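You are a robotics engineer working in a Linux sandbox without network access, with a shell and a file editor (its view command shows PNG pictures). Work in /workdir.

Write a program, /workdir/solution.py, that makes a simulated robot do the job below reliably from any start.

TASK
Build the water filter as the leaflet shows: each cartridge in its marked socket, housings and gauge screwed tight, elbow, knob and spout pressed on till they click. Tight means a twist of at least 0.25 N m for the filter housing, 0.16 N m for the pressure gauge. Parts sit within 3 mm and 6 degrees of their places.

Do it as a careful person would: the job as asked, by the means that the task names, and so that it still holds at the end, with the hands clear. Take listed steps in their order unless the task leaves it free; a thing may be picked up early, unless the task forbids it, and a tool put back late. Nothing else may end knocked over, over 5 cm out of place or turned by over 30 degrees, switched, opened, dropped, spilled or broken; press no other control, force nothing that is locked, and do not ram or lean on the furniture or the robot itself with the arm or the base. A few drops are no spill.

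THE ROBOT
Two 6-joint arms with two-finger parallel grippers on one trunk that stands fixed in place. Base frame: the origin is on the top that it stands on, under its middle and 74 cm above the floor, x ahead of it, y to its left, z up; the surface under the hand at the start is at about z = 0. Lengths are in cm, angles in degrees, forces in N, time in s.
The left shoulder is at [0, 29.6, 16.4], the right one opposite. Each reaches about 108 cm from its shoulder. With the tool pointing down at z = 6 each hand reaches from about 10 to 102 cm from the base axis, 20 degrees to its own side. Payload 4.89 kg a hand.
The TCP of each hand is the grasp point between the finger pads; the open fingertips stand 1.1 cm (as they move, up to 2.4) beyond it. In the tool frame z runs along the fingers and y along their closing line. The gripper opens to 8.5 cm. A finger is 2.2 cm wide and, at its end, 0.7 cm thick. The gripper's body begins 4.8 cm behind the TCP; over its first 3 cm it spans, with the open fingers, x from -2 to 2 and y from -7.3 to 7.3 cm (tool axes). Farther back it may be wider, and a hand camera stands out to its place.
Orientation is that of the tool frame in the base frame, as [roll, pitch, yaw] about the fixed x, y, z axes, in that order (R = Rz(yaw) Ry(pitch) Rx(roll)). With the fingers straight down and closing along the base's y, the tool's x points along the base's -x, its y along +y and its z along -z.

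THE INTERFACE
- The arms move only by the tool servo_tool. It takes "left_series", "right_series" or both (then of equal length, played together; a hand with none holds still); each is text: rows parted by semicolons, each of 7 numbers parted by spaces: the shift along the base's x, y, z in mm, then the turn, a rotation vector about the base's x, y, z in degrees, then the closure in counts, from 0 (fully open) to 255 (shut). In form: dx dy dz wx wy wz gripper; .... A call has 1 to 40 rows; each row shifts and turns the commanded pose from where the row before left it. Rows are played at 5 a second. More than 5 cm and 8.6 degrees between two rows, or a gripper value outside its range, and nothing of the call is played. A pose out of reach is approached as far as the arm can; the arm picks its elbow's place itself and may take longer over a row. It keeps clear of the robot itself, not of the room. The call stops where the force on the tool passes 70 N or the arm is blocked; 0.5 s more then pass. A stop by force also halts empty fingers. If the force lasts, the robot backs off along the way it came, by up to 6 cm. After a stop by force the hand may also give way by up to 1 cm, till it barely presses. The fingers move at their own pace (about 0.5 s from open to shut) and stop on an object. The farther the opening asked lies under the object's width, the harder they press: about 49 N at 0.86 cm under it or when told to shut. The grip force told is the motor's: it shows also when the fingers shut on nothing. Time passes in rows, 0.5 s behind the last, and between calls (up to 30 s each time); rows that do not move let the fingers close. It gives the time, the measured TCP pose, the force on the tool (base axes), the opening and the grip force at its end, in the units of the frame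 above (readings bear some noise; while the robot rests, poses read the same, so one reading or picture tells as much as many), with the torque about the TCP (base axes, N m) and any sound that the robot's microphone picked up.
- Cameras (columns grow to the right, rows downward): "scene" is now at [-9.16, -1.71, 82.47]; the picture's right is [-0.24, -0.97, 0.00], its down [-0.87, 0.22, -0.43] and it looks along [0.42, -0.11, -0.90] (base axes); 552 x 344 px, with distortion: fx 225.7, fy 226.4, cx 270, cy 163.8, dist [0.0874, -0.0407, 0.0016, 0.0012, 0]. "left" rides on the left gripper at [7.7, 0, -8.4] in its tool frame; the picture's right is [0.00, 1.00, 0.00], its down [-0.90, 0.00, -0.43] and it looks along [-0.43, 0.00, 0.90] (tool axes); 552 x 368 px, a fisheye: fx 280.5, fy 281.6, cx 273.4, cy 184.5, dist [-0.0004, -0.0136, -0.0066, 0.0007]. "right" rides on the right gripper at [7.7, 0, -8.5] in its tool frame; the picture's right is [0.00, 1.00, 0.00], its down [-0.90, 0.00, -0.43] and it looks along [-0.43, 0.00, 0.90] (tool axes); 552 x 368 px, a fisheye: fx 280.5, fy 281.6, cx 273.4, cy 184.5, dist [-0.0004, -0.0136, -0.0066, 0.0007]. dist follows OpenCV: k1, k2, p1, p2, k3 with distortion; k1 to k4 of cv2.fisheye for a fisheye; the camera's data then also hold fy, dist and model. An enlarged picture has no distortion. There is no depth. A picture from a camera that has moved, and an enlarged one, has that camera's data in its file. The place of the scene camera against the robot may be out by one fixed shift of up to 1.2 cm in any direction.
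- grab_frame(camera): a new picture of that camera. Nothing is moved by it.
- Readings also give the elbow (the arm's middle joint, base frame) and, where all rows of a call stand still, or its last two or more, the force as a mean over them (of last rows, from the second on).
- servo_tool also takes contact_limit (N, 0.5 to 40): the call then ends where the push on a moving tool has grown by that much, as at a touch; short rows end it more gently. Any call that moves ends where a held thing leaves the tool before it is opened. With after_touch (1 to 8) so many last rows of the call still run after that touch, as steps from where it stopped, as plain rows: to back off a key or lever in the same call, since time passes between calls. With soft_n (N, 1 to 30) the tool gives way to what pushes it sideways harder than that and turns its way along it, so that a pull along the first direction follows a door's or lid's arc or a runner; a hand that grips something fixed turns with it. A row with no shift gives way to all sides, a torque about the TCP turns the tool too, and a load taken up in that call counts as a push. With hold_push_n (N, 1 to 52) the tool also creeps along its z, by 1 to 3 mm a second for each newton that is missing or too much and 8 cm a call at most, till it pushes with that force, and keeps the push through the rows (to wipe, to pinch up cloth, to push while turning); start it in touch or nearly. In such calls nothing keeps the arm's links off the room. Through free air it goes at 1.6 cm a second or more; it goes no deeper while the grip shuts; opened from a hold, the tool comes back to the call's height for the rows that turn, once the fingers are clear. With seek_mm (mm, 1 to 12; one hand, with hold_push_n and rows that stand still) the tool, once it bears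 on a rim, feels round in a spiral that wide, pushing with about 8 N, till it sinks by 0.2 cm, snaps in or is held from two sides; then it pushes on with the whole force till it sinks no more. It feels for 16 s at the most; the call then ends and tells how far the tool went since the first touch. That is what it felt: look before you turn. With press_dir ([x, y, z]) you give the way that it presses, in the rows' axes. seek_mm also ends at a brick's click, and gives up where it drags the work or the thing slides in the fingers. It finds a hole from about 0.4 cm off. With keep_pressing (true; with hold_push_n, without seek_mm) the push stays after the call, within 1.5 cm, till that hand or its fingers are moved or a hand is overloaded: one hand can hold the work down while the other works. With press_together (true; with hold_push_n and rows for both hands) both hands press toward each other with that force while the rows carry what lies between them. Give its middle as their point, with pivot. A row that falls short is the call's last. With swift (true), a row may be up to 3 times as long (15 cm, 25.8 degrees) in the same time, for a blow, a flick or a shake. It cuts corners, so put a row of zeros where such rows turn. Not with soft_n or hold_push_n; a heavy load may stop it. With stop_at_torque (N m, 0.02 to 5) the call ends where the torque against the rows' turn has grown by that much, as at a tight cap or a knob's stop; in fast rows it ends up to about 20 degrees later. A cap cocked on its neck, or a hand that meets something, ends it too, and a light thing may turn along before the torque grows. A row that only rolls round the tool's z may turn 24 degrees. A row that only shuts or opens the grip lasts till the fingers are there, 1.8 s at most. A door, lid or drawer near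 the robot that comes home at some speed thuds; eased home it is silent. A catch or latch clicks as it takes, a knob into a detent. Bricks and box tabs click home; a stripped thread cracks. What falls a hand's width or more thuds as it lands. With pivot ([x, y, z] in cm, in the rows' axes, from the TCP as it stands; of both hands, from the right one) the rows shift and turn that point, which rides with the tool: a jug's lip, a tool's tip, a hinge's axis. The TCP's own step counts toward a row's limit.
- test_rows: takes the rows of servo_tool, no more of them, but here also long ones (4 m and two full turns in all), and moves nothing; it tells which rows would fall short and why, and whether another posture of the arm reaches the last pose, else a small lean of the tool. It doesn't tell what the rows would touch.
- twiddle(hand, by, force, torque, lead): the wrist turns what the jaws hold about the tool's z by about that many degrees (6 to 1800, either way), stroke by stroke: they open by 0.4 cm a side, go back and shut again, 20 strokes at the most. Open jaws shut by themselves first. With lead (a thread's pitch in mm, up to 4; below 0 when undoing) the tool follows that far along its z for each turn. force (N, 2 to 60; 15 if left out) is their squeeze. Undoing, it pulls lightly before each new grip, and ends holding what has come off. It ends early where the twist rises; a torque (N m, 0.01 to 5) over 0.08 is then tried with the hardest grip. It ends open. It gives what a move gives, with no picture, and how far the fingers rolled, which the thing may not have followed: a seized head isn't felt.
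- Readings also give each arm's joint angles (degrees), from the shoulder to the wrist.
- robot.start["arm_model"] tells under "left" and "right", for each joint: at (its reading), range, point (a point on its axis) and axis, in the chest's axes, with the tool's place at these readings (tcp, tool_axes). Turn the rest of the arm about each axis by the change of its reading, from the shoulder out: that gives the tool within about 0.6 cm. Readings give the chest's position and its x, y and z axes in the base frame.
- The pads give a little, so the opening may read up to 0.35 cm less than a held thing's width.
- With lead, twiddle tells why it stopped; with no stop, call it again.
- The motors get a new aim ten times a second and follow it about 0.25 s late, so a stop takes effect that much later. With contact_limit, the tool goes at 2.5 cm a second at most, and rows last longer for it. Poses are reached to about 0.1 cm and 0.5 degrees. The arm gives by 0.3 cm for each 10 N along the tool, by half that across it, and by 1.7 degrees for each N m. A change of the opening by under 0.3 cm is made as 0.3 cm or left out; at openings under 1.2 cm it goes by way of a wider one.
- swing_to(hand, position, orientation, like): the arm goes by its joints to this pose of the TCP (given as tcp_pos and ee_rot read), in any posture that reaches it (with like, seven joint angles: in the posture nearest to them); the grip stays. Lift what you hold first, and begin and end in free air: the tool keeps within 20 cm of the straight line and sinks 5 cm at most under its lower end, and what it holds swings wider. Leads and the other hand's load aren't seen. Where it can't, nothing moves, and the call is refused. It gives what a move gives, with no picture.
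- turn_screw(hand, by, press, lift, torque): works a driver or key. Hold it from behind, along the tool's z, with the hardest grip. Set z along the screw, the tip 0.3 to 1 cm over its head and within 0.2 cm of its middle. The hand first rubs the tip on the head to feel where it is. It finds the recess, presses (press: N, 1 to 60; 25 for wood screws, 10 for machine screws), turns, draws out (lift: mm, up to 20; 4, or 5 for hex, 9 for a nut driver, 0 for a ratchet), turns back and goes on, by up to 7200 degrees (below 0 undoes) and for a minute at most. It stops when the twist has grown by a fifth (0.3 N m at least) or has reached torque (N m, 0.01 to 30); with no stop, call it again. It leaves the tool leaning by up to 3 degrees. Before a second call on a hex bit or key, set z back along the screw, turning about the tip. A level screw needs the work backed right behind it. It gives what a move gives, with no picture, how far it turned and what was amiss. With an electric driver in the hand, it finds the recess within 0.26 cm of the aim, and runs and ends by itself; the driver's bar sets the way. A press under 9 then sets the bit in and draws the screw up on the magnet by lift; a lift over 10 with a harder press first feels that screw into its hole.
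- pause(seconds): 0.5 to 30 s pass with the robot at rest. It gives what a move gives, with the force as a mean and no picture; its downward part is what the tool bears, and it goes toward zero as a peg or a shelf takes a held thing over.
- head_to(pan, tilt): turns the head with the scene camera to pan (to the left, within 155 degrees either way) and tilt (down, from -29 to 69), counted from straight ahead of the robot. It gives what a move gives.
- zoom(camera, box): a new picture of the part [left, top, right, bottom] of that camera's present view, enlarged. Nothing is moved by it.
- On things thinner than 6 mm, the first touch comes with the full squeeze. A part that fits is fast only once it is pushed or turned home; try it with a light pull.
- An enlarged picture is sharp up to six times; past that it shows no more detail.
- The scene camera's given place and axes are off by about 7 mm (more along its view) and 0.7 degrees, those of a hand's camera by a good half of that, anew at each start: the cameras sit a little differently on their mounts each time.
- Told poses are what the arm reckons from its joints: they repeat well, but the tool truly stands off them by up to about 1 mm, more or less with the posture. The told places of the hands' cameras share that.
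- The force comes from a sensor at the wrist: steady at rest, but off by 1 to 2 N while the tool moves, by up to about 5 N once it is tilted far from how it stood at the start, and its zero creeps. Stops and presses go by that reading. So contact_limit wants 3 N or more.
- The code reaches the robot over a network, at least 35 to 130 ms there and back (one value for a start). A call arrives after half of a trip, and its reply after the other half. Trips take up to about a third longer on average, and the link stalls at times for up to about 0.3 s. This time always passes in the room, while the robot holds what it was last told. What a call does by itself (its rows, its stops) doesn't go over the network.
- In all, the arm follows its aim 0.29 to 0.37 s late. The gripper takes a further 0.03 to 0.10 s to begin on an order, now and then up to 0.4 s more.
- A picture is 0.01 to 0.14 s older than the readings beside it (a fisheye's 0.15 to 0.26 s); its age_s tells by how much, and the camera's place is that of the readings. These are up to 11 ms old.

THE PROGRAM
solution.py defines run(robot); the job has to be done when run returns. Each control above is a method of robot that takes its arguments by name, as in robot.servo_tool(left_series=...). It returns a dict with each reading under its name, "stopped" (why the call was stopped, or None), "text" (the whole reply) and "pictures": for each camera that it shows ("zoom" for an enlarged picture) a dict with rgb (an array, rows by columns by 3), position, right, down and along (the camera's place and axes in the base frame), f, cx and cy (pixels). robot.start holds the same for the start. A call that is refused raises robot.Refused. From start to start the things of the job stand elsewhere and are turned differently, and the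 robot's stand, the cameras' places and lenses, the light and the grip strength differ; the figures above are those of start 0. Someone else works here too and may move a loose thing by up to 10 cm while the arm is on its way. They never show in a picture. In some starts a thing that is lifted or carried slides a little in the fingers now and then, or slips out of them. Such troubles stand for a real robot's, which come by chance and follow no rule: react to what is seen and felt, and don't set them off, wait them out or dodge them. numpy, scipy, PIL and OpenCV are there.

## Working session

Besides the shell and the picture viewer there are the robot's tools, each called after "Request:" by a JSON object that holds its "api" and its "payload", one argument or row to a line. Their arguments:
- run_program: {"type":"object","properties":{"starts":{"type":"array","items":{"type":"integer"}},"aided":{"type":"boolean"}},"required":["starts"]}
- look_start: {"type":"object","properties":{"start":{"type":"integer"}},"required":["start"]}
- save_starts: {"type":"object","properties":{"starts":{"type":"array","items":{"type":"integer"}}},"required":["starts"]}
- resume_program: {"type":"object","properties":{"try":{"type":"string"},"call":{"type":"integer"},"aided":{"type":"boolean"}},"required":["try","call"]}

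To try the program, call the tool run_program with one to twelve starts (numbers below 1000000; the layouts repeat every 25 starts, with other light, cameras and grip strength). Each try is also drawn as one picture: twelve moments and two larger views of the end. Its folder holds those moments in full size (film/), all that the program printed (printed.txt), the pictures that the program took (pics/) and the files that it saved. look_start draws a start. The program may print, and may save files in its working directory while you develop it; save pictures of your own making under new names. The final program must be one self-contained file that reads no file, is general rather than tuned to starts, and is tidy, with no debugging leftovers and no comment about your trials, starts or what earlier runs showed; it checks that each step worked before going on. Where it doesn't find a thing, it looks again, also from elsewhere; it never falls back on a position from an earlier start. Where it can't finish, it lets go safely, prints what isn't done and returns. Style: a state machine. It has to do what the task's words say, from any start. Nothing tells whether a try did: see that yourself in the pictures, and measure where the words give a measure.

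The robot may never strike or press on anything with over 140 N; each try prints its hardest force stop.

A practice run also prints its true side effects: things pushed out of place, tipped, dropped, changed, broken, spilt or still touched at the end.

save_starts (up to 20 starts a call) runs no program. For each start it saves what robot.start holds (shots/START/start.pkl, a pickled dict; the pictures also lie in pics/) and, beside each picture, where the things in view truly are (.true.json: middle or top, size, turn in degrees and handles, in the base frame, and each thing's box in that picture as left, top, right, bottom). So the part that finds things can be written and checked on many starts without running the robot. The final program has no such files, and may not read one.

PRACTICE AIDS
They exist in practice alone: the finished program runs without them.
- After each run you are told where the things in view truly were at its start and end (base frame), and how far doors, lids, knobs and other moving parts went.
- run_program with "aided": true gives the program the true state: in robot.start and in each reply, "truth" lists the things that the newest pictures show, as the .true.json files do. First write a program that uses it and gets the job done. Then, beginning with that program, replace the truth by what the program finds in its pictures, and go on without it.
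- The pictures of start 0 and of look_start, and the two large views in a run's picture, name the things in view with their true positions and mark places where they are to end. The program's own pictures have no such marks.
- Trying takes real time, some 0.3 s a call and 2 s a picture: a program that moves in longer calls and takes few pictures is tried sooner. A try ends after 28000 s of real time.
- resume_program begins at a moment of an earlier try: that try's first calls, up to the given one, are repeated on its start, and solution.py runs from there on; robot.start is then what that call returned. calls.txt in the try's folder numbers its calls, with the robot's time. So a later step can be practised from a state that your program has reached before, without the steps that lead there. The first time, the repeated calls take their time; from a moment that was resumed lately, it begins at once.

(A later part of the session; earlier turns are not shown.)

```bash
cd /workdir && cat src/d_motion.py
```

```text
# ----------------------------------------------------------------------------
# Moving: the controls in terms of poses, and paths that keep clear of everything
# ----------------------------------------------------------------------------
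OPEN = 8.5
TRAVEL_FLOOR = 9.5  # nothing of a travelling hand or its load comes within TRAVEL_ROOM of this height
TRAVEL_ROOM = 2.0
PARKS = np.array([[swing, -5.0, 90.0, 85.0, 90.0, 0.0] for swing in (-70, -115, -162)])
POLE = (np.array([[0, 0, 1], [-10, 0, 11], [0.9, 0, 11], [-9, 0, 83]], float),
        np.array([[0, 0, 7], [6, 0, 11], [-12.2, 0, 76.4], [-9, 0, 84]], float), np.array([5.5, 3.2, 2.2, 9.0]))
SELF_PAIRS = np.array([(i, j) for j, first in enumerate((5, 5, 5, 6, 9, 9, 10)) for i in range(first, 14)]).T
ARMS_APART = np.full((14, 14), 3.0)
ARMS_APART[9:, 9:], ARMS_APART[10:, 10:] = 0.0, -99.0  # the grippers are kept apart by their finer model
SWINGS = np.arange(-170.0, 171.0)
JOINT_WEIGHTS = np.array([1, 1, 0.8, 0.5, 0.4, 0.25])


class Setback(Exception):
    """A step didn't come out as it should."""


class NoWay(Setback):
    """An arm can't get somewhere; nothing has gone wrong yet."""


def moved(poses, shifts):
    """Each of the poses with its shift; the arguments broadcast."""
    poses = poses + np.zeros(np.shape(shifts)[:-1] + (4, 4))
    poses[..., :3, 3] += shifts
    return poses


class Rig:
    """The robot with its latest readings, what it holds and what stands round it."""

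    def __init__(self, robot):
        self.robot = robot
        self.readings = dict(robot.start)
        self.arms = {hand: Arm(hand, robot.start) for hand in HANDS}
        self.aims = {hand: self.tool(hand) for hand in HANDS}  # the commanded poses, from which rows count
        self.closure = {hand: 0 for hand in HANDS}
        self.load = {hand: None for hand in HANDS}  # the thing held and its pose in the tool frame
        self.things = []
        self.floor = TRAVEL_FLOOR
        self.clicked = False
        self.random = np.random.default_rng(1)

    # --- readings ---
    def note(self, reply):
        self.readings.update(reply)
        self.clicked |= any(line.startswith("heard") and ("snap" in line or "click" in line) for line in reply["text"].splitlines())
        return reply

    def tool(self, hand):
        turn = Rotation.from_euler("xyz", self.readings[hand + "_ee_rot"], degrees=True)
        return pose(self.readings[hand + "_tcp_pos"], turn.as_matrix())

    def joints(self, hand):
        return np.delete(np.array(self.readings[hand + "_joint angles"], float), 2)

    def gap(self, hand):
        return self.readings[hand + "_finger_gap"]

    def force(self, hand):
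        return np.array(self.readings[hand + "_force"], float)

    def torque(self, hand):
        return np.array(self.readings[hand + "_ft_torque"], float)

    # --- plain moves ---
    def hold(self, hand, thing, grip):
        """Takes note that the thing is in the hand; the fingers have centred it between them."""
        off = (inv(self.tool(hand)) @ thing.T @ grip.T)[:3, 3]
        self.load[hand] = thing, pose(off * [1, 0, 1]) @ inv(grip.T)

    def play(self, hand, poses, **options):
        """Runs through the poses; an opening among them is taken up on the way. Gives the last reply."""
        for first in range(0, len(poses), 40):
            rows, last = [], self.aims[hand]
            for T in poses[first:first + 40]:
                if np.ndim(T) == 0:
                    self.closure[hand], T = int(np.clip(round(255 * (1 - T / OPEN)), 0, 255)), last
                shift, turn = difference(last, T)
                rows.append(" ".join(f"{value:.3f}" for value in (*shift * 10, *turn)) + f" {self.closure[hand]}")
                last = T
            reply = self.note(self.robot.servo_tool(**{hand + "_series": ";".join(rows)}, **options))
            shift, turn = difference(last, self.tool(hand))
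            arrived = not reply["stopped"] and "hold_push_n" not in options and norm(shift) < 0.2 and norm(turn) < 0.8
            self.aims[hand] = shifted(last, shift / 2) if arrived else self.tool(hand)
            if self.load[hand]:
                thing, in_hand = self.load[hand]
                thing.T = self.tool(hand) @ in_hand
                if "left the tool" in (reply["stopped"] or ""):
                    self.load[hand] = None
                    raise Setback(f"the {thing.kind} slipped out of the {hand} hand")
            if reply["stopped"] or "out of reach" in reply["text"]:
                break
        return reply

    def line(self, hand, goal, step=2.0, **options):
        """Moves straight to a pose, by so many cm a row."""
        shift, turn = difference(self.tool(hand), goal)
        count = int(max(norm(shift) / step, norm(turn) / 8)) + 1
        return self.play(hand, between(self.tool(hand), goal, count), **options)

    def stand(self, hand, count=1, **options):
        return self.play(hand, [self.aims[hand]] * count, **options)

    def jaws(self, hand, gap):
        return self.play(hand, [gap])

    def short_of(self, hand, goal):
        return norm(difference(self.tool(hand), goal)[0])

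    def settle(self, hand, goal):
        """Works off what is left of the way to a pose in free air. The arm ignores tiny steps, so it hops there."""
        for _ in range(3):
            shift, turn = difference(self.tool(hand), goal)
            if norm(shift[:2]) < 0.05 and abs(shift[2]) < 0.15 and norm(turn) < 0.7:
                return
            self.play(hand, between(self.tool(hand), shifted(goal, 0.3 * EZ), int(max(norm(shift), norm(turn) / 6)) + 1) + [goal])
        if self.short_of(hand, goal) > 0.3:
            raise Setback(f"the {hand} hand can't get to where it is to be")

    def feel(self, hand, goal, step=0.5, limit=5.0):
        """Moves straight to a pose, but stops at a touch. Tells whether there was one."""
        return bool(self.line(hand, goal, step, contact_limit=limit)["stopped"])

    def ease(self, hand, unloaded):
        """Takes the strain out of the arm, so that it doesn't spring when it lets go."""
        for _ in range(3):
            T, strain = self.aims[hand], self.force(hand) - unloaded
            if norm(strain) < 3.5:
                break
            give = 0.015 * (strain + T[:3, 2] * (strain @ T[:3, 2]))
            self.play(hand, [turned(shifted(T, give), self.torque(hand) * 1.2)])

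    # --- room to move ---
    def balls(self, gap, load):
        balls = hand_balls(round(gap, 1))
        if load:
            skin = apply(load[1], load[0].shape.skin)
            balls = np.vstack([balls, np.column_stack([skin, np.full(len(skin), 0.1)])])
        return balls

    def standing(self, skip=()):
        """The things that are in no hand."""
        held = [load[0] for load in self.load.values() if load]
        return [thing for thing in self.things if thing not in skip and thing not in held]

    def room_for(self, points, radii, skip=(), floor=0.0):
        """The least gap between sets of balls [m, n, 3] and the things or the table."""
        gaps = points[..., 2] - floor - radii
        radii = np.broadcast_to(radii, gaps.shape)
        for thing in self.standing(skip):
            near = np.linalg.norm(points - thing.centre, axis=-1) - radii < thing.shape.reach + 3
            if near.any():
                gaps[near] = np.minimum(gaps[near], thing.distance(points[near]) - radii[near])
        return gaps.min(-1)

    def swing(self, hand):
        """The range of the first joint over which the shoulder's housing meets none of the things."""
        arm, now = self.arms[hand], self.joints(hand)[0]
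        gaps = np.full(len(SWINGS), 9.0)
        for thing in self.standing():
            gaps = np.minimum(gaps, arm.shoulder_gaps(SWINGS, thing))
        blocked = SWINGS[gaps < min(0.5, np.interp(now, SWINGS, gaps) - 0.1)]
        return max([-180, *blocked[blocked < now]]), min([180, *blocked[blocked > now]])

    def parks(self, hand):
        """Joints at which the arm is out of the way, from near to far."""
        parks = PARKS.copy()
        parks[:, 0] = np.maximum(parks[:, 0], self.swing(hand)[0] + 1)
        return parks

    def aside(self, hand):
        """The joints of the other arm once it has made all the way it can."""
        return self.joints(OTHER[hand]) if self.load[OTHER[hand]] else self.parks(OTHER[hand])[-1]

    def arm_margin(self, hand, Q, other):
        """How much farther than needed the arm's links stay off the robot, the table and the things at joints Q [m, 6]."""
        arm, (low, high) = self.arms[hand], self.swing(hand)
        a, b, r = arm.links(Q)
        c, d, _ = self.arms[OTHER[hand]].links(other)
        i, j = SELF_PAIRS
        shares = np.linspace(0, 1, 7)[:, None, None, None]
        points = (a[:, 3:9] + shares * (b - a)[:, 3:9]).transpose(1, 0, 2, 3).reshape(len(Q), -1, 3)
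        margins = [
            segment_gaps(a[:, i], b[:, i], a[:, j], b[:, j]) - r[i] - r[j] - 3.7,
            segment_gaps(a[:, 3:, None], b[:, 3:, None], POLE[0], POLE[1]) - r[3:, None] - POLE[2] - 2,
            segment_gaps(a[:, :, None], b[:, :, None], c[:, None], d[:, None]) - r[:, None] - r - ARMS_APART,
            self.room_for(points[:, 1:], np.tile(r[3:9], 7)[1:]) - 2,
            72 - b[..., 0] - np.maximum(b[..., 2] - 52, 0),  # a wall stands ahead, with a shelf high up
            np.minimum(105 - np.abs(b[..., 1]), 60 + b[..., 0]),
        ]
        margin = np.min([margin.reshape(len(Q), -1).min(1) for margin in margins], 0)
        return np.where(arm.allows(Q) & (Q[:, 0] > low) & (Q[:, 0] < high), margin, -99.0)

    def room(self, hand, Q, gap=None, load="held", skip=(), floor=0.0, other=None, margin=0.0):
        """How far the hand with its load stays off everything at joints Q [m, 6]; -inf where the arm can't be.

        The other arm counts as it stands, or at the joints given. The arm's links are to keep the margin."""
        Q = np.atleast_2d(Q)
        other = np.broadcast_to(self.joints(OTHER[hand]) if other is None else other, Q.shape)
        load = self.load[hand] if isinstance(load, str) else load
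        room = np.full(len(Q), -np.inf)
        good = np.flatnonzero(np.isfinite(Q + other).all(1))
        if len(good):
            good = good[self.arm_margin(hand, Q[good], other[good]) > np.broadcast_to(margin, len(Q))[good]]
        if len(good):
            mine = self.balls(self.gap(hand) if gap is None else gap, load)
            T = self.arms[hand].tool(Q[good])
            points = mine[:, :3] @ T[:, :3, :3].transpose(0, 2, 1) + T[:, None, :3, 3]
            room[good] = self.room_for(points, mine[:, 3], (*skip, load and load[0]), floor)
            their_load = self.load[OTHER[hand]]
            theirs = self.balls(self.gap(OTHER[hand]), their_load if their_load and their_load[0] not in skip else None)
            for k, spots, their_tool in zip(good, points, self.arms[OTHER[hand]].tool(other[good])):
                if norm(spots.mean(0) - their_tool[:3, 3]) < 32:
                    gaps = cdist(spots, apply(their_tool, theirs[:, :3])) - mine[:, 3:] - theirs[:, 3]
                    room[k] = min(room[k], gaps.min())
        return room

    # --- free paths ---
    def joint_path(self, hand, goal):
        """Corners of a clear path in joint space from the present joints, or None."""
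        start = self.joints(hand)
        ends = np.array([start, goal])
        pinch = min(self.arm_margin(hand, start[None], self.joints(OTHER[hand])[None])[0] - 0.3, 0)
        at_ends = self.room(hand, ends, margin=pinch)
        needed, floor = min(TRAVEL_ROOM, at_ends.clip(0.4).min() - 0.2), self.floor
        while floor > 0 and (self.room(hand, ends, floor=floor, margin=pinch) < np.minimum(needed, at_ends)).any():
            floor -= 1.0

        def free(a, b):
            """The share of the way from a to b that is clear."""
            shares = np.linspace(0, 1, int(np.abs((b - a) * JOINT_WEIGHTS).max() / 1.5) + 2)[1:]
            Q = a + shares[:, None] * (b - a)
            gone = np.abs(Q - start).max(1)
            bad = (self.room(hand, Q, floor=max(floor, 0), margin=pinch * (gone < 25)) < needed) & (gone > 2.5)
            return 1.0 if not bad.any() else max(0.0, shares[bad.argmax()] - 2 * shares[0])

        def branch(tree, k):
            return [] if k is None else branch(tree, tree[k][1]) + [tree[k][0]]

        def grow(tree, toward, most):
            k = int(np.argmin([norm((q - toward) * JOINT_WEIGHTS) for q, _ in tree]))
            q = tree[k][0]
            toward = q + (toward - q) * min(1.0, most / (np.abs(toward - q).max() + 1e-9))
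            share = free(q, toward)
            if share > 0.1:
                tree.append((q + share * (toward - q), k))
            return share

        if free(start, goal) == 1:
            return [start, goal]
        trees = [(start, None)], [(goal, None)]
        for attempt in range(200):
            mine, theirs = trees[::1 if attempt % 2 else -1]
            share = self.random.random()
            aim = start + share * (goal - start) + self.random.normal(size=6) * (12 + attempt / 5) - [0, 12, 15, 27, 0, 0]
            if grow(mine, aim, 40) > 0.1 and grow(theirs, mine[-1][0], 999) == 1:
                path = branch(trees[0], len(trees[0]) - 1) + branch(trees[1], len(trees[1]) - 1)[::-1][1:]
                short = [path[0]]
                while len(path) > 1:
                    path = path[next(k for k in range(len(path) - 1, 0, -1) if k == 1 or free(path[0], path[k]) == 1):]
                    short.append(path[0])
                return short
        return None

    def path_poses(self, hand, corners):
        """Rows along a joint path, gentle at each corner."""
        poses = []
        for a, b in zip(corners, corners[1:]):
            T = self.arms[hand].tool(np.linspace(a, b, 61))
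            steps = [max(norm(shift) / 4.2, norm(turn) / 7.5) for shift, turn in map(difference, T, T[1:])]
            length = np.concatenate([[0], np.cumsum(np.maximum(steps, np.abs(b - a).max() / 600))])
            count = int(length[-1]) + 1
            marks = np.append(np.linspace(0, length[-1], 2 * count + 1)[1::2], length[-1])
            poses += list(self.arms[hand].tool(a + np.interp(marks, length, np.linspace(0, 1, 61))[:, None] * (b - a)))
        return poses

    def make_way(self, hand, Q, farther=0, berth=0.0):
        """Parks the other arm as far out as it takes for this one to stand at all the joints Q, or if within a berth."""
        other, Q = OTHER[hand], np.atleast_2d(Q)
        Q = Q[np.isfinite(Q).all(1)]
        if self.load[other] or not len(Q):
            return

        def ease_with(joints):
            joints = np.broadcast_to(joints, Q.shape)
            return np.minimum([self.arm_margin(hand, Q, joints), self.room(hand, Q, other=joints, margin=-99)], TRAVEL_ROOM)

        parks, now = self.parks(other), self.joints(other)
        (a, b, r), (c, d, _) = self.arms[hand].links(Q), self.arms[other].links(now)
        near = (segment_gaps(a[:, :, None], b[:, :, None], c[3:], d[3:]) - r[:, None] - r[3:]).min() < berth
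        wanted = ease_with(parks[-1]) - 0.01
        if farther or (berth and near and np.abs(now - parks).max(1).min() > 1) or (ease_with(now) < wanted).any():
            self.travel(other, next(park for park in parks[farther:] if (ease_with(park) >= wanted).all()), polite=True)

    def travel(self, hand, goal, polite=False):
        """Takes the hand to a pose, or the arm to six joint angles, by a clear path."""
        target = goal if goal.ndim == 2 else self.arms[hand].tool(goal)
        joints = self.arms[hand].solve(target)
        if not self.room(hand, joints, other=self.aside(hand))[0] > 0:
            raise NoWay(f"the {hand} hand has no room where it is to go")
        for attempt in range(3):
            if np.abs(joints - self.joints(hand)).max() < 0.3:
                return
            if not polite:
                self.make_way(hand, joints, attempt)
            corners = self.joint_path(hand, joints) if self.room(hand, joints)[0] > 0 else None
            if corners:
                reply = self.play(hand, self.path_poses(hand, corners)[:-1] + [target])
                if reply["stopped"]:
                    raise Setback(f"the {hand} hand was stopped on its way: {reply['stopped']}")
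                if self.short_of(hand, target) < 0.5:
                    return
        raise NoWay(f"the {hand} arm finds no way")

    def lane(self, hand, T, away, other):
        """Poses on a straight line out from T, up to where the hand is free to travel."""
        poses = moved(T, np.arange(0, 24, 1.0)[:, None] * away)
        Q = self.arms[hand].solve(poses)
        room = self.room(hand, Q, floor=self.floor, other=other)
        possible = np.isfinite(room) & (np.abs(Q[:, 5] - Q[0, 5]) < 90)
        count = int(np.cumprod(possible[1:]).sum()) + 1
        free = np.flatnonzero(room[:count] > TRAVEL_ROOM + 0.3)
        return poses[:free[0] + 1 if len(free) else count]

    def approach(self, hand, T, away):
        """Travels to the outer end of the lane that leads to a pose, with the other arm clear of all of it."""
        poses = self.lane(hand, T, away, self.aside(hand))
        self.make_way(hand, self.arms[hand].solve(poses), berth=8.0)
        self.travel(hand, poses[-1])

    def withdraw(self, hand, away, least=0.0):
        """Leaves by a straight line, till the hand is free to travel."""
        start = shifted(self.tool(hand), least * away)
        goal = self.lane(hand, start, away, self.aside(hand))[-1]
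        try:
            self.make_way(hand, self.arms[hand].solve(np.array(between(self.tool(hand), goal, 4))))
        except NoWay:
            goal = self.lane(hand, start, away, None)[-1]
        self.line(hand, goal, 1.5)
```

```bash
cd /workdir && cat src/g_grips.py src/h_eyes.py
```

```text
# ----------------------------------------------------------------------------
# The steps of the leaflet, the ways to hold each part, and the choice among them
# ----------------------------------------------------------------------------
class Step:
    """A part, its place on the base, the heights of its foot there and how it is made fast.

    From the rim on it may meet the base; below entered it is in its seat; at home it is all the way down."""

    def __init__(self, kind, spot, rim, entered, home, fastening, yaw=0.0, tight=None):
        self.kind, self.spot, self.rim, self.entered, self.home = kind, spot, rim, entered, home
        self.fastening, self.yaw, self.tight = fastening, yaw, tight

    def seat(self, base, height):
        return base.T @ twist([*self.spot, height, 0, 0, self.yaw])


STEPS = [
    *[Step("gasket", collar, 4.5, 4.7, 3.0, "strip down") for collar in COLLARS],
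    *[Step(kind, collar, 4.5, 4.15, 3.0, "press") for kind, collar in zip(("sediment", "carbon", "mineral"), COLLARS)],
    *[Step("housing", collar, 4.5, 4.42, 3.47, "screw", tight=0.25) for collar in COLLARS],
    Step("strainer", PORT_IN, 4.5, 4.2, 3.0, "press"),
    Step("elbow", PORT_IN, 5.6, 5.5, 4.5, "click", yaw=180.0),
    Step("gauge", PORT_BAR, 4.65, 4.45, 3.6, "screw", tight=0.16),
    Step("knob", PORT_TAP, 5.0, 4.95, 3.8, "click"),
    Step("spout", PORT_OUT, 5.3, 5.2, 3.9, "click"),
]

# For each way of coming at a part: its width there, the height of the hold on it, and how far the fingertips pass that.
HOLDS = {
    "gasket": {"top": (0.67, 0.25, 0.2)},
    **{kind: {"top": (3.6, 9.0, 1.5), "side": (3.5, 4.5, 1.2)} for kind in ("sediment", "carbon", "mineral")},
    "housing": {"top": (5.74, 9.2, 0.9), "side": (5.5, 4.5, 1.3), "foot": (5.9, 0.7, 1.3)},
    "strainer": {"top": (1.2, 2.2, 0.5), "side": (1.2, 0.0, 0.4)},
    "elbow": {"top": (2.0, 2.1, 0.6), "side": (2.0, -0.1, 0.7), "foot": (2.0, 0.5, 0.5)},
    "gauge": {"top": (3.8, 2.0, 0.7), "side": (3.8, 1.3, 1.2), "foot": (3.8, 1.6, 0.6)},
    "knob": {"top": (2.8, 2.0, 0.8), "side": (2.8, 1.4, 0.9), "foot": (2.8, 1.7, 0.5)},
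    "spout": {"top": (0.86, 4.6, 0.85), "side": (1.8, 1.2, 0.6)},
}
WAYS = {"top": [(-EZ, EY)], "side": [(EY, EX), (-EY, EX)], "foot": [(EZ, EX)]}  # fingers' direction and closing line
GASKET_WALL = 2.6
HANDOVER_COST, ASIDE_COST = 40.0, 400.0


class Grip:
    """A way to hold a part: T is the tool's pose in the part's frame."""

    def __init__(self, T, width, way, lean):
        self.T, self.width, self.way, self.cost = T, width, way, lean * lean / 25
        self.opening = 1.6 if width < 0.7 else width + 1.6
        self.squeeze = 0.35 if width < 0.7 else max(width - 1.0, 0.0)

    def points(self, gap):
        """The hand's balls in the part's frame, here and on its straight way in."""
        balls = hand_balls(round(gap, 1))
        spots = [apply(self.T, balls[:, :3] - back * EZ) for back in (0, 1, 2, 4)]
        return np.vstack(spots), np.tile(balls[:, 3], len(spots))


@functools.lru_cache(maxsize=None)
def grips(kind):
    """The ways to hold a kind of part in which the hand doesn't run into it, the plainest first."""
    found = []
    for way, (width, height, depth) in HOLDS[kind].items():
        point = [0, GASKET_WALL * (kind == "gasket"), height]
        for (fingers, closing), sign, lean in itertools.product(WAYS[way], (1, -1), (0, 12, -12, 22, -22, 32, -32, 45, -45)):
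            z = rot(lean * closing) @ fingers
            grip = Grip(frame(point + z * (depth - fingertip(width)), z, sign * closing), width, way, lean)
            spots, radii = grip.points(grip.opening)
            if not lean if kind == "gasket" else (SHAPES[kind].distance(spots) > radii - 0.1).all():
                found.append(grip)
    return sorted(found, key=lambda grip: grip.cost)


def hands_fit(given, taken):
    """Whether one hand can take a part by one grip while the other holds it by another, and the other can then leave."""
    for still, moving in ((given, taken), (taken, given)):
        spots, radii = moving.points(moving.opening)
        if (hand_shape(round(still.width, 1)).distance(apply(inv(still.T), spots)) < radii + 0.1).any():
            return False
    return angle_between(given.T[:3, 2], taken.T[:3, 2]) > 60


def spins(shape):
    """The turns about its axis that leave a part the same."""
    return np.array([twist([0, 0, 0, 0, 0, yaw]) for yaw in range(0, 360, 15 if shape.round else 360)])


class Planner:
    def __init__(self, rig):
        self.rig = rig

    def costs(self, hand, poses, away, gap, skip=()):
        """How awkward each pose of the hand is, with the straight way out of it; inf where it can't be."""
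        rig, arm = self.rig, self.rig.arms[hand]
        Q = arm.solve(poses)
        cost = np.maximum(np.abs(Q[:, 5]) - 120, 0) / 3 + np.abs(Q[:, 4] - 90) / 10 + np.abs(Q[:, 2] - 100) / 6
        cost, away = np.nan_to_num(cost, nan=np.inf), np.broadcast_to(away, (len(poses), 3))
        for distance, least, ample in ((0.5, 0.25, 1.2), (0, 0, 0), (4, 0.3, 1.5), (10, 0.5, 2.5)):
            live = np.flatnonzero(np.isfinite(cost))
            there = arm.solve(moved(poses[live], distance * away[live]))
            room = rig.room(hand, there, gap, None, skip, other=rig.parks(OTHER[hand])[-1])
            cost[live] += np.where(room > least, 30 * np.maximum(ample - room.clip(0), 0), np.inf)
        return cost

    def mount(self, hand, thing, T, gap, step, base):
        """The cost of mounting a part that the hand holds at T in the part's frame, and the best spin for it."""
        turns = spins(thing.shape)
        height = (step.rim if step.fastening == "strip down" else step.home) + 0.4
        cost = self.costs(hand, step.seat(base, height) @ turns @ T, EZ, gap, [thing])
        if step.fastening == "screw":
            cost = cost + np.minimum(np.roll(cost, 3), 200) / 2
        return cost.min(), turns[cost.argmin()]

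    def pick(self, thing, step=None, base=None):
        """The hand, the grip and the part's pose to take it by, and whether that leads on to the step's seat."""
        @functools.lru_cache(maxsize=None)
        def mounting(hand, grip):
            return self.mount(hand, thing, grip.T, grip.opening, step, base)[0] if grip.way == "top" else np.inf

        def onward(hand, grip):
            cost = min(mounting(hand, grip), ASIDE_COST)
            for taken in grips(thing.kind):
                if HANDOVER_COST + taken.cost < cost and taken.way == "top" and hands_fit(grip, taken):
                    cost = min(cost, HANDOVER_COST + taken.cost + mounting(OTHER[hand], taken))
            return cost

        best, choice = np.inf, None
        level = thing.shape.round and thing.T[2, 2] ** 2 < 0.5
        parts = (frame(thing.T[:3, 3], thing.T[:3, 2], EZ) if level else thing.T) @ spins(thing.shape)
        for grip, hand in itertools.product(grips(thing.kind), HANDS):
            poses = parts @ grip.T
            slant = np.degrees(np.arccos(np.clip(-poses[:, 2, 2], -1, 1)))
            cost = grip.cost + slant / 2 + 150 * np.abs(poses[:, 2, 1]) + self.rig.short_of(hand, thing.T) / 8
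            live = np.flatnonzero((slant < 50) & (cost < best))
            if len(live):
                cost = cost[live] + self.costs(hand, poses[live], -poses[live, :3, 2], grip.opening, [thing])
                if cost.min() < best:
                    rest = onward(hand, grip) if step else ASIDE_COST
                    if cost.min() + rest < best:
                        best, choice = cost.min() + rest, (hand, grip, parts[live[cost.argmin()]], rest < ASIDE_COST)
        return choice

    def open_spots(self, near, skip):
        """Spots in the middle of the table, how far the next thing is from each, and how far they are from a point."""
        spots = np.mgrid[16:53:4, -40:41:4, 1:2].reshape(3, -1).T.astype(float)
        free = np.min([thing.distance(spots) for thing in self.rig.standing(skip)], 0)
        return spots - EZ, free, np.linalg.norm((spots - near)[:, :2], axis=1)

    def meeting(self, giver, given, step, base):
        """The other hand's grip and the part's pose for a handover: low over open table, both hands leaning down."""
        rig, taker = self.rig, OTHER[giver]
        thing, in_hand = rig.load[giver]
        options = [(taken.cost + self.mount(taker, thing, taken.T, taken.opening, step, base)[0], k, taken)
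                   for k, taken in enumerate(grips(thing.kind)) if taken.way == "top" and hands_fit(given, taken)]
        spots, free, far = self.open_spots(np.array([32.0, 0, 0]), [thing])
        spot_costs = far / 3 + 2 * np.maximum(12 - free, 0) + 2 * np.maximum(14 - base.distance(spots), 0)
        for cost, _, taken in sorted(options):
            if cost == np.inf:
                break
            u, v = given.T[:3, 2], taken.T[:3, 2]
            local = frame(thing.shape.centre, unit(u + v) if norm(u + v) > 0.3 else given.T[:3, 1], u - v)
            toward = 90 if giver == "right" else -90
            ways = list(itertools.product((18, 23, 30), range(-60, 61, 20), (0, -20, 20)))
            turns = np.array([frame(z * EZ, -EZ, heading(toward + yaw)) @ twist([0, 0, 0, tip, 0, 0]) for z, yaw, tip in ways])
            parts = moved(turns @ inv(local), spots[:, None]).reshape(-1, 4, 4)
            mine, theirs = rig.arms[giver].solve(parts @ inv(in_hand)), rig.arms[taker].solve(parts @ taken.T)
            costs = (spot_costs[:, None] + np.abs(ways) @ [1.5, 0.1, 0.3]).ravel()
            for Q in (mine, theirs):
                costs += np.maximum(np.abs(Q[:, 5]) - 150, 0) + np.maximum(np.abs(Q[:, 4] - 90) - 50, 0)
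            order = np.argsort(costs)[:np.isfinite(costs).sum()]
            for batch in np.array_split(order, len(order) // 100 + 1)[:40]:
                for back in (0, 7):
                    there = rig.arms[taker].solve(parts[batch] @ taken.T @ pose(-back * EZ))
                    batch = batch[rig.arm_margin(taker, there, mine[batch]) > 0.5] if len(batch) else batch
                for hand, Q, other in ((giver, mine, rig.parks(taker)[-1]), (taker, theirs, rig.parks(giver)[-1])):
                    load = rig.load[hand]
                    batch = batch[rig.room(hand, Q[batch], load=load, floor=rig.floor, other=other) > TRAVEL_ROOM + 0.5]
                if len(batch):
                    return taken, parts[batch[0]]
        raise Setback(f"the hands can't meet to pass on the {thing.kind}")

    def resting_place(self, hand, gap):
        """A pose in which the held part rests on open table, out of the shoulders' way."""
        rig = self.rig
        thing, in_hand = rig.load[hand]
        spots, free, far = self.open_spots(np.array([34.0, 0, 0]), [thing])
        roots = np.min([np.linalg.norm((spots - arm.root * arm.mirror)[:, :2], axis=1) for arm in rig.arms.values()], 0)
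        costs = far / 2 + 6 * np.maximum(thing.shape.reach + 5 - free, 0) + 1000 * ((roots < 26) | (free < thing.shape.reach))
        T = rested(thing.kind, turned(thing.T, rotvec(rot_between(rig.tool(hand)[:3, 2], -EZ))), [])
        T[:2, 3] -= apply(T, thing.shape.centre)[:2]
        best = np.argsort(costs)[:30]
        parts = moved(np.array([turned(T, yaw * EZ, (0, 0, 0)) for yaw in range(0, 360, 45)]), spots[best, None])
        parts = parts.reshape(-1, 4, 4)
        costs = np.repeat(costs[best], 8) + self.costs(hand, moved(parts, 0.2 * EZ) @ inv(in_hand), EZ, gap, [thing])
        if costs.min() >= 1000:
            raise Setback(f"there is no place to put down the {thing.kind}")
        return parts[costs.argmin()]

    def upright(self, point, gap, hands, skip):
        """A hand and its costs for standing straight over a point at each of 24 yaws."""
        poses = np.array([pose(point, rot(yaw * EZ) @ FLIP) for yaw in range(0, 360, 15)])
        for hand in hands:
            costs = self.costs(hand, poses, EZ, gap, skip)
            if costs.min() < np.inf:
                return hand, poses, costs
        raise Setback("neither hand can stand over the part")


# ----------------------------------------------------------------------------
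# Looking: where the cameras go, and what is learnt from their views
# ----------------------------------------------------------------------------
KIT = {"base": 1, "leaflet": 1, "board": 1, "rest": 1, "gasket": 3, "housing": 3, "mineral": 1, "carbon": 1,
       "sediment": 1, "gauge": 1, "knob": 1, "elbow": 1, "spout": 1, "strainer": 1}  # the most striking first
TALL = ("housing", "mineral", "carbon", "sediment")
FURNITURE = ("base", "leaflet", "board", "rest")
TABLE = np.mgrid[-12:73:0.5, -82:82.5:0.5].reshape(2, -1).T
BACK = TABLE[(TABLE[:, 0] > 50) & (np.abs(TABLE[:, 1]) < 40)]
STATIONS = [(52, 62), (28, 62), (4, 62), (4, 38), (28, 38), (52, 38), (52, 13), (28, 13), (4, 13)]
LOOK_BACK = np.array([0.0, -5.0, 85.0, 80.0, 90.0, 0.0])  # joints at which a hand's camera sees its own arm's foot
UNSEEN_FLOOR = 27.0  # the hands stay this high till the leaflet is found
GLIMPSED, SEEN = 0.3, 0.5  # the least likeness of a thing from afar, and from close by


def around(point, radius):
    return TABLE[np.linalg.norm(TABLE - point[:2], axis=1) < radius]


def all_round(slant):
    return [sight_line(azimuth, slant) for azimuth in range(0, 360, 30)]


class Eyes:
    def __init__(self, rig):
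        self.rig = rig
        self.cameras = {hand: HandCamera(rig, hand) for hand in HANDS}
        self.head = HeadCamera(rig, "scene")
        self.base = None
        self.mounted = []
        self.lost = []  # where things were last known that have gone from there

    # --- taking views ---
    def station(self, point, distance, wanted, hands=HANDS, yaw=None, skip=(), others=None):
        """Takes a free hand to where it sees a point from about a wanted side. Gives its camera, or None."""
        rig, options = self.rig, []
        for hand in (hand for hand in hands if not rig.load[hand]):
            for share in (1, 0.8, 1.25, 0.65):
                found = self.cameras[hand].vantage(point, share * distance, wanted, yaw, skip, others)
                if found:
                    options.append((found[0] + 50 * abs(share - 1) + 12 * hands.index(hand), hand, found[1]))
                    if found[0] < 25:
                        break
            if options and min(option[0] for option in options) < 15:
                break
        for _, hand, joints in sorted(options, key=lambda option: option[0])[:2]:
            try:
                if others is None:
                    self.clear_sight(OTHER[hand], (rig.arms[hand].tool(joints) @ self.cameras[hand].place)[:3, 3], point)
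                rig.travel(hand, joints, polite=others is not None)
                return self.cameras[hand]
            except NoWay:
                continue
        return None

    def clear_sight(self, hand, eye, point):
        """Parks an arm that holds nothing, if it is in the line of sight."""
        rig = self.rig
        for k, joints in enumerate([] if rig.load[hand] else [rig.joints(hand), *rig.parks(hand)]):
            a, b, r = rig.arms[hand].links(joints)
            if (segment_gaps(eye, point, a, b) - r)[3:].min() > 6:
                if k:
                    rig.travel(hand, joints, polite=True)
                break

    def look(self, point, size, distance, wanted, hands=None, yaw=None, skip=()):
        """A list with one view of a point, or with none where no camera gets to see it."""
        hands = hands or (HANDS if point[1] > 0 else HANDS[::-1])
        camera = self.station(point, distance, wanted, hands, yaw, skip)
        return [camera.view(point, size)] if camera else []

    def expect(self, views, without=()):
        for view in views:
            view.expect([thing for thing in self.rig.things if thing not in without])

    # --- the first looks ---
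    def check_shoulder(self, hand):
        """Finds the tall things within the sweep of an arm's shoulder, before that has turned at all."""
        rig, camera = self.rig, self.cameras[hand]
        foot = rig.arms[hand].root * rig.arms[hand].mirror * [1, 1, 0]
        rig.travel(hand, LOOK_BACK + rig.joints(hand) * np.eye(6)[0], polite=True)
        self.head.face(foot)
        ahead = foot + 0.25 * (rig.tool(hand)[:3, 3] - foot) * [1, 1, 0]
        for view in (camera.view(ahead, 60), self.head.view(foot * [0.5, 0.8, 0], 56)):
            view.camera.learn_table([view])
            for kind in TALL:
                self.discover(kind, [view], around(foot, 26), 1, GLIMPSED)

    def overview(self, wanted=-EZ):
        """Views of all the table from high up, and of the leaflet behind it."""
        rig, views = self.rig, []
        for hand, side in (("left", 1), ("right", -1)):
            rig.travel(OTHER[hand], rig.parks(OTHER[hand])[1], polite=True)
            for x, y in STATIONS:
                views += self.look(np.array([x, side * y, 0.0]), 48, 50, wanted, (hand, OTHER[hand]))
            views += self.look(np.array([60, side * 10, 8.0]), 80, 55, sight_line(0, 40), (hand,), yaw=180)
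        for camera in self.cameras.values():
            camera.learn_table([view for view in views if view.camera is camera])
        return views

    def discover(self, kind, views, spots, count, least, searching=False):
        """Adds up to so many things of a kind that show in the views, and gives them with their likeness.

        In a search they may lie in any way, and each must bear a close look."""
        things, found = self.rig.things, []
        self.expect(views)
        for score, T in find(kind, views, spots, self.rig.standing(), count, searching):
            thing, skin = Thing(kind, T), apply(T, SHAPES[kind].skin)
            if score > least and len(found) < count and all((other.distance(skin) < -0.3).mean() < 0.1 for other in things):
                things.append(thing)
                if searching and kind not in FURNITURE and not self.examine(thing):
                    things.remove(thing)
                else:
                    found.append((score, thing))
        return found

    def calibrate(self, hand, base, overview):
        """Finds how a hand's camera sits on its mount, from views of the base. Gives the base's likeness in them."""
        camera = self.cameras[hand]
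        away = -90 if hand == "left" else 90
        views = [view for view in overview if view.camera is camera]
        for azimuth, slant, distance, yaw in ((0, 0, 40, 0), (0, 0, 24, 180), (away, 36, 30, away + 180),
                                              (away + 120, 36, 30, away + 300), (away - 120, 36, 30, away + 60)):
            views += self.look(base.centre, 30, distance, sight_line(azimuth, slant), (hand,), yaw, [base])
        self.expect(views, [base])
        views = [view for view in views if view.share(base) > 0.4]
        tracked = [(view, *track(base.shape, base.T, [view], [1.2, 1.2, 0.8, 1, 1, 2])) for view in views]
        tracked = [(view, T) for view, score, T in tracked if score > GLIMPSED]
        if len(tracked) < 3:
            return 0.0
        views, starts = map(list, zip(*tracked))
        base.T = fit(base.shape, base.T, views, [9, 9, 0.02, 0.05, 0.05, 9], 0.2, calibrate=True, starts=starts)
        return sharp_likeness(base.shape, base.T, views)

    # --- loose parts ---
    def follow(self, thing, views, spread=0.6):
        """Sets the pose of a thing at rest by the views, if they show it about where it was. Gives its likeness."""
        shape, others = thing.shape, self.rig.standing([thing])
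        self.expect(views, [thing])
        turn = np.degrees(spread / shape.reach)
        score, T = track(shape, thing.T, views, [spread, spread, 0.3, 0.4 * turn, 0.4 * turn, turn])
        flat = fit(shape, rested(thing.kind, T, others), views, [1, 1, 0.03, 0.5, 0.5, 9], 0.3)
        flat_score = sharp_likeness(shape, flat, views)
        if max(score, flat_score) > SEEN:
            thing.T = flat if flat_score > score - 0.08 else T
        return max(score, flat_score)

    def examine(self, thing, hands=None):
        """Close views of a thing from the side, if they bear out that it is there."""
        views = self.look(thing.centre, 2 * thing.shape.reach + 6, 24, all_round(36), hands, skip=[thing])
        return views if views and self.follow(thing, views) > SEEN else []

    # --- things that have gone ---
    def missing(self):
        kinds = [thing.kind for thing in self.rig.things]
        return {kind: count - kinds.count(kind) for kind, count in KIT.items() if kinds.count(kind) < count}

    def forget(self, thing):
        self.lost.append(thing.centre * [1, 1, 0])
        for things in (self.rig.things, self.mounted):
            if thing in things:
                things.remove(thing)

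    def take_stock(self, views):
        """Forgets the loose things that should be in plain view but don't show."""
        for thing in self.rig.standing([self.base, *self.mounted]):
            near = showing(views, thing.centre, 0.0)
            self.expect(near, [thing])
            plain = [view for view in near if view.share(thing) > 0.8 and thing.kind != "leaflet"]
            if plain and likeness(thing.shape, thing.T[None], plain, 0.4)[0] < 0.2:
                self.forget(thing)

    def sweeps(self):
        """Ever wider looks for what has gone: the views of each, and the spots to search in them."""
        for point in self.lost:
            yield self.look(point, 40, 40, -EZ), around(point, 20)
        for point in self.lost:
            views = [view for side in (0, 120, 240) for view in self.look(point, 46, 40, sight_line(side, 36))]
            yield views, around(point, 28)
        for wanted in (-EZ, all_round(36)):
            yield self.overview(wanted), TABLE

    # --- parts in a hand ---
    def weigh_up(self, hand, views, spread):
        """Sets how the held part sits in a hand by the views. Gives its likeness."""
        rig = self.rig
        thing, in_hand = rig.load[hand]
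        self.expect(views, [thing])
        turn = min(np.degrees(spread / thing.shape.reach), 10)
        score, in_hand = track(thing.shape, in_hand, views, [spread, 0.15, spread, 2, turn, turn], hand)
        if score > GLIMPSED:
            rig.load[hand], thing.T = (thing, in_hand), rig.tool(hand) @ in_hand
        return score

    # --- the base and what is on it ---
    def seating(self, part, views):
        """The likeness of a mounted part in the views, and by what shift and turn it is out of its place."""
        self.expect(views, [part])
        score, T = track(part.shape, part.T, views, [0.3, 0.3, 0.5, 3, 3, 5])
        return score, *difference(part.T, T)

    def move_base(self, T):
        change = T @ inv(self.base.T)
        for thing in self.mounted:
            thing.T = change @ thing.T
        self.base.T = T

    def anchor(self, views, spread):
        """Sets the base's pose by the views, then each view's place by the base. Gives the base's likeness."""
        base = self.base
        self.expect(views, [base])
        score, T = track(base.shape, base.T, views, [spread, spread, 0, 0, 0, 3 * spread])
        if score > GLIMPSED:
            self.move_base(T)
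            for view in views:
                view.carrier = T @ inv(fit(base.shape, T, [view], [0.15, 0.15, 0.1, 0.3, 0.3, 0.3], 0.25)) @ view.carrier
        return score

    def refind_base(self):
        """Looks for the base where it was and round there, from one side after another. Tells whether it shows."""
        base = self.base
        for wanted in (-EZ, sight_line(0, 36), sight_line(120, 36), sight_line(240, 36)):
            views = self.look(base.centre, 52, 44, wanted, skip=[base, *self.mounted])
            if views and self.anchor(views, 0.9) > SEEN:
                return True
            self.expect(views, [base, *self.mounted])
            for _, T in find("base", views, around(base.centre, 14), [], 1):
                former = base.T
                self.move_base(T)
                if angle_between(former[:3, 0], T[:3, 0]) < 60 and self.anchor(views, 0.9) > GLIMPSED + 0.1:
                    return True
                self.move_base(former)
        return False
```

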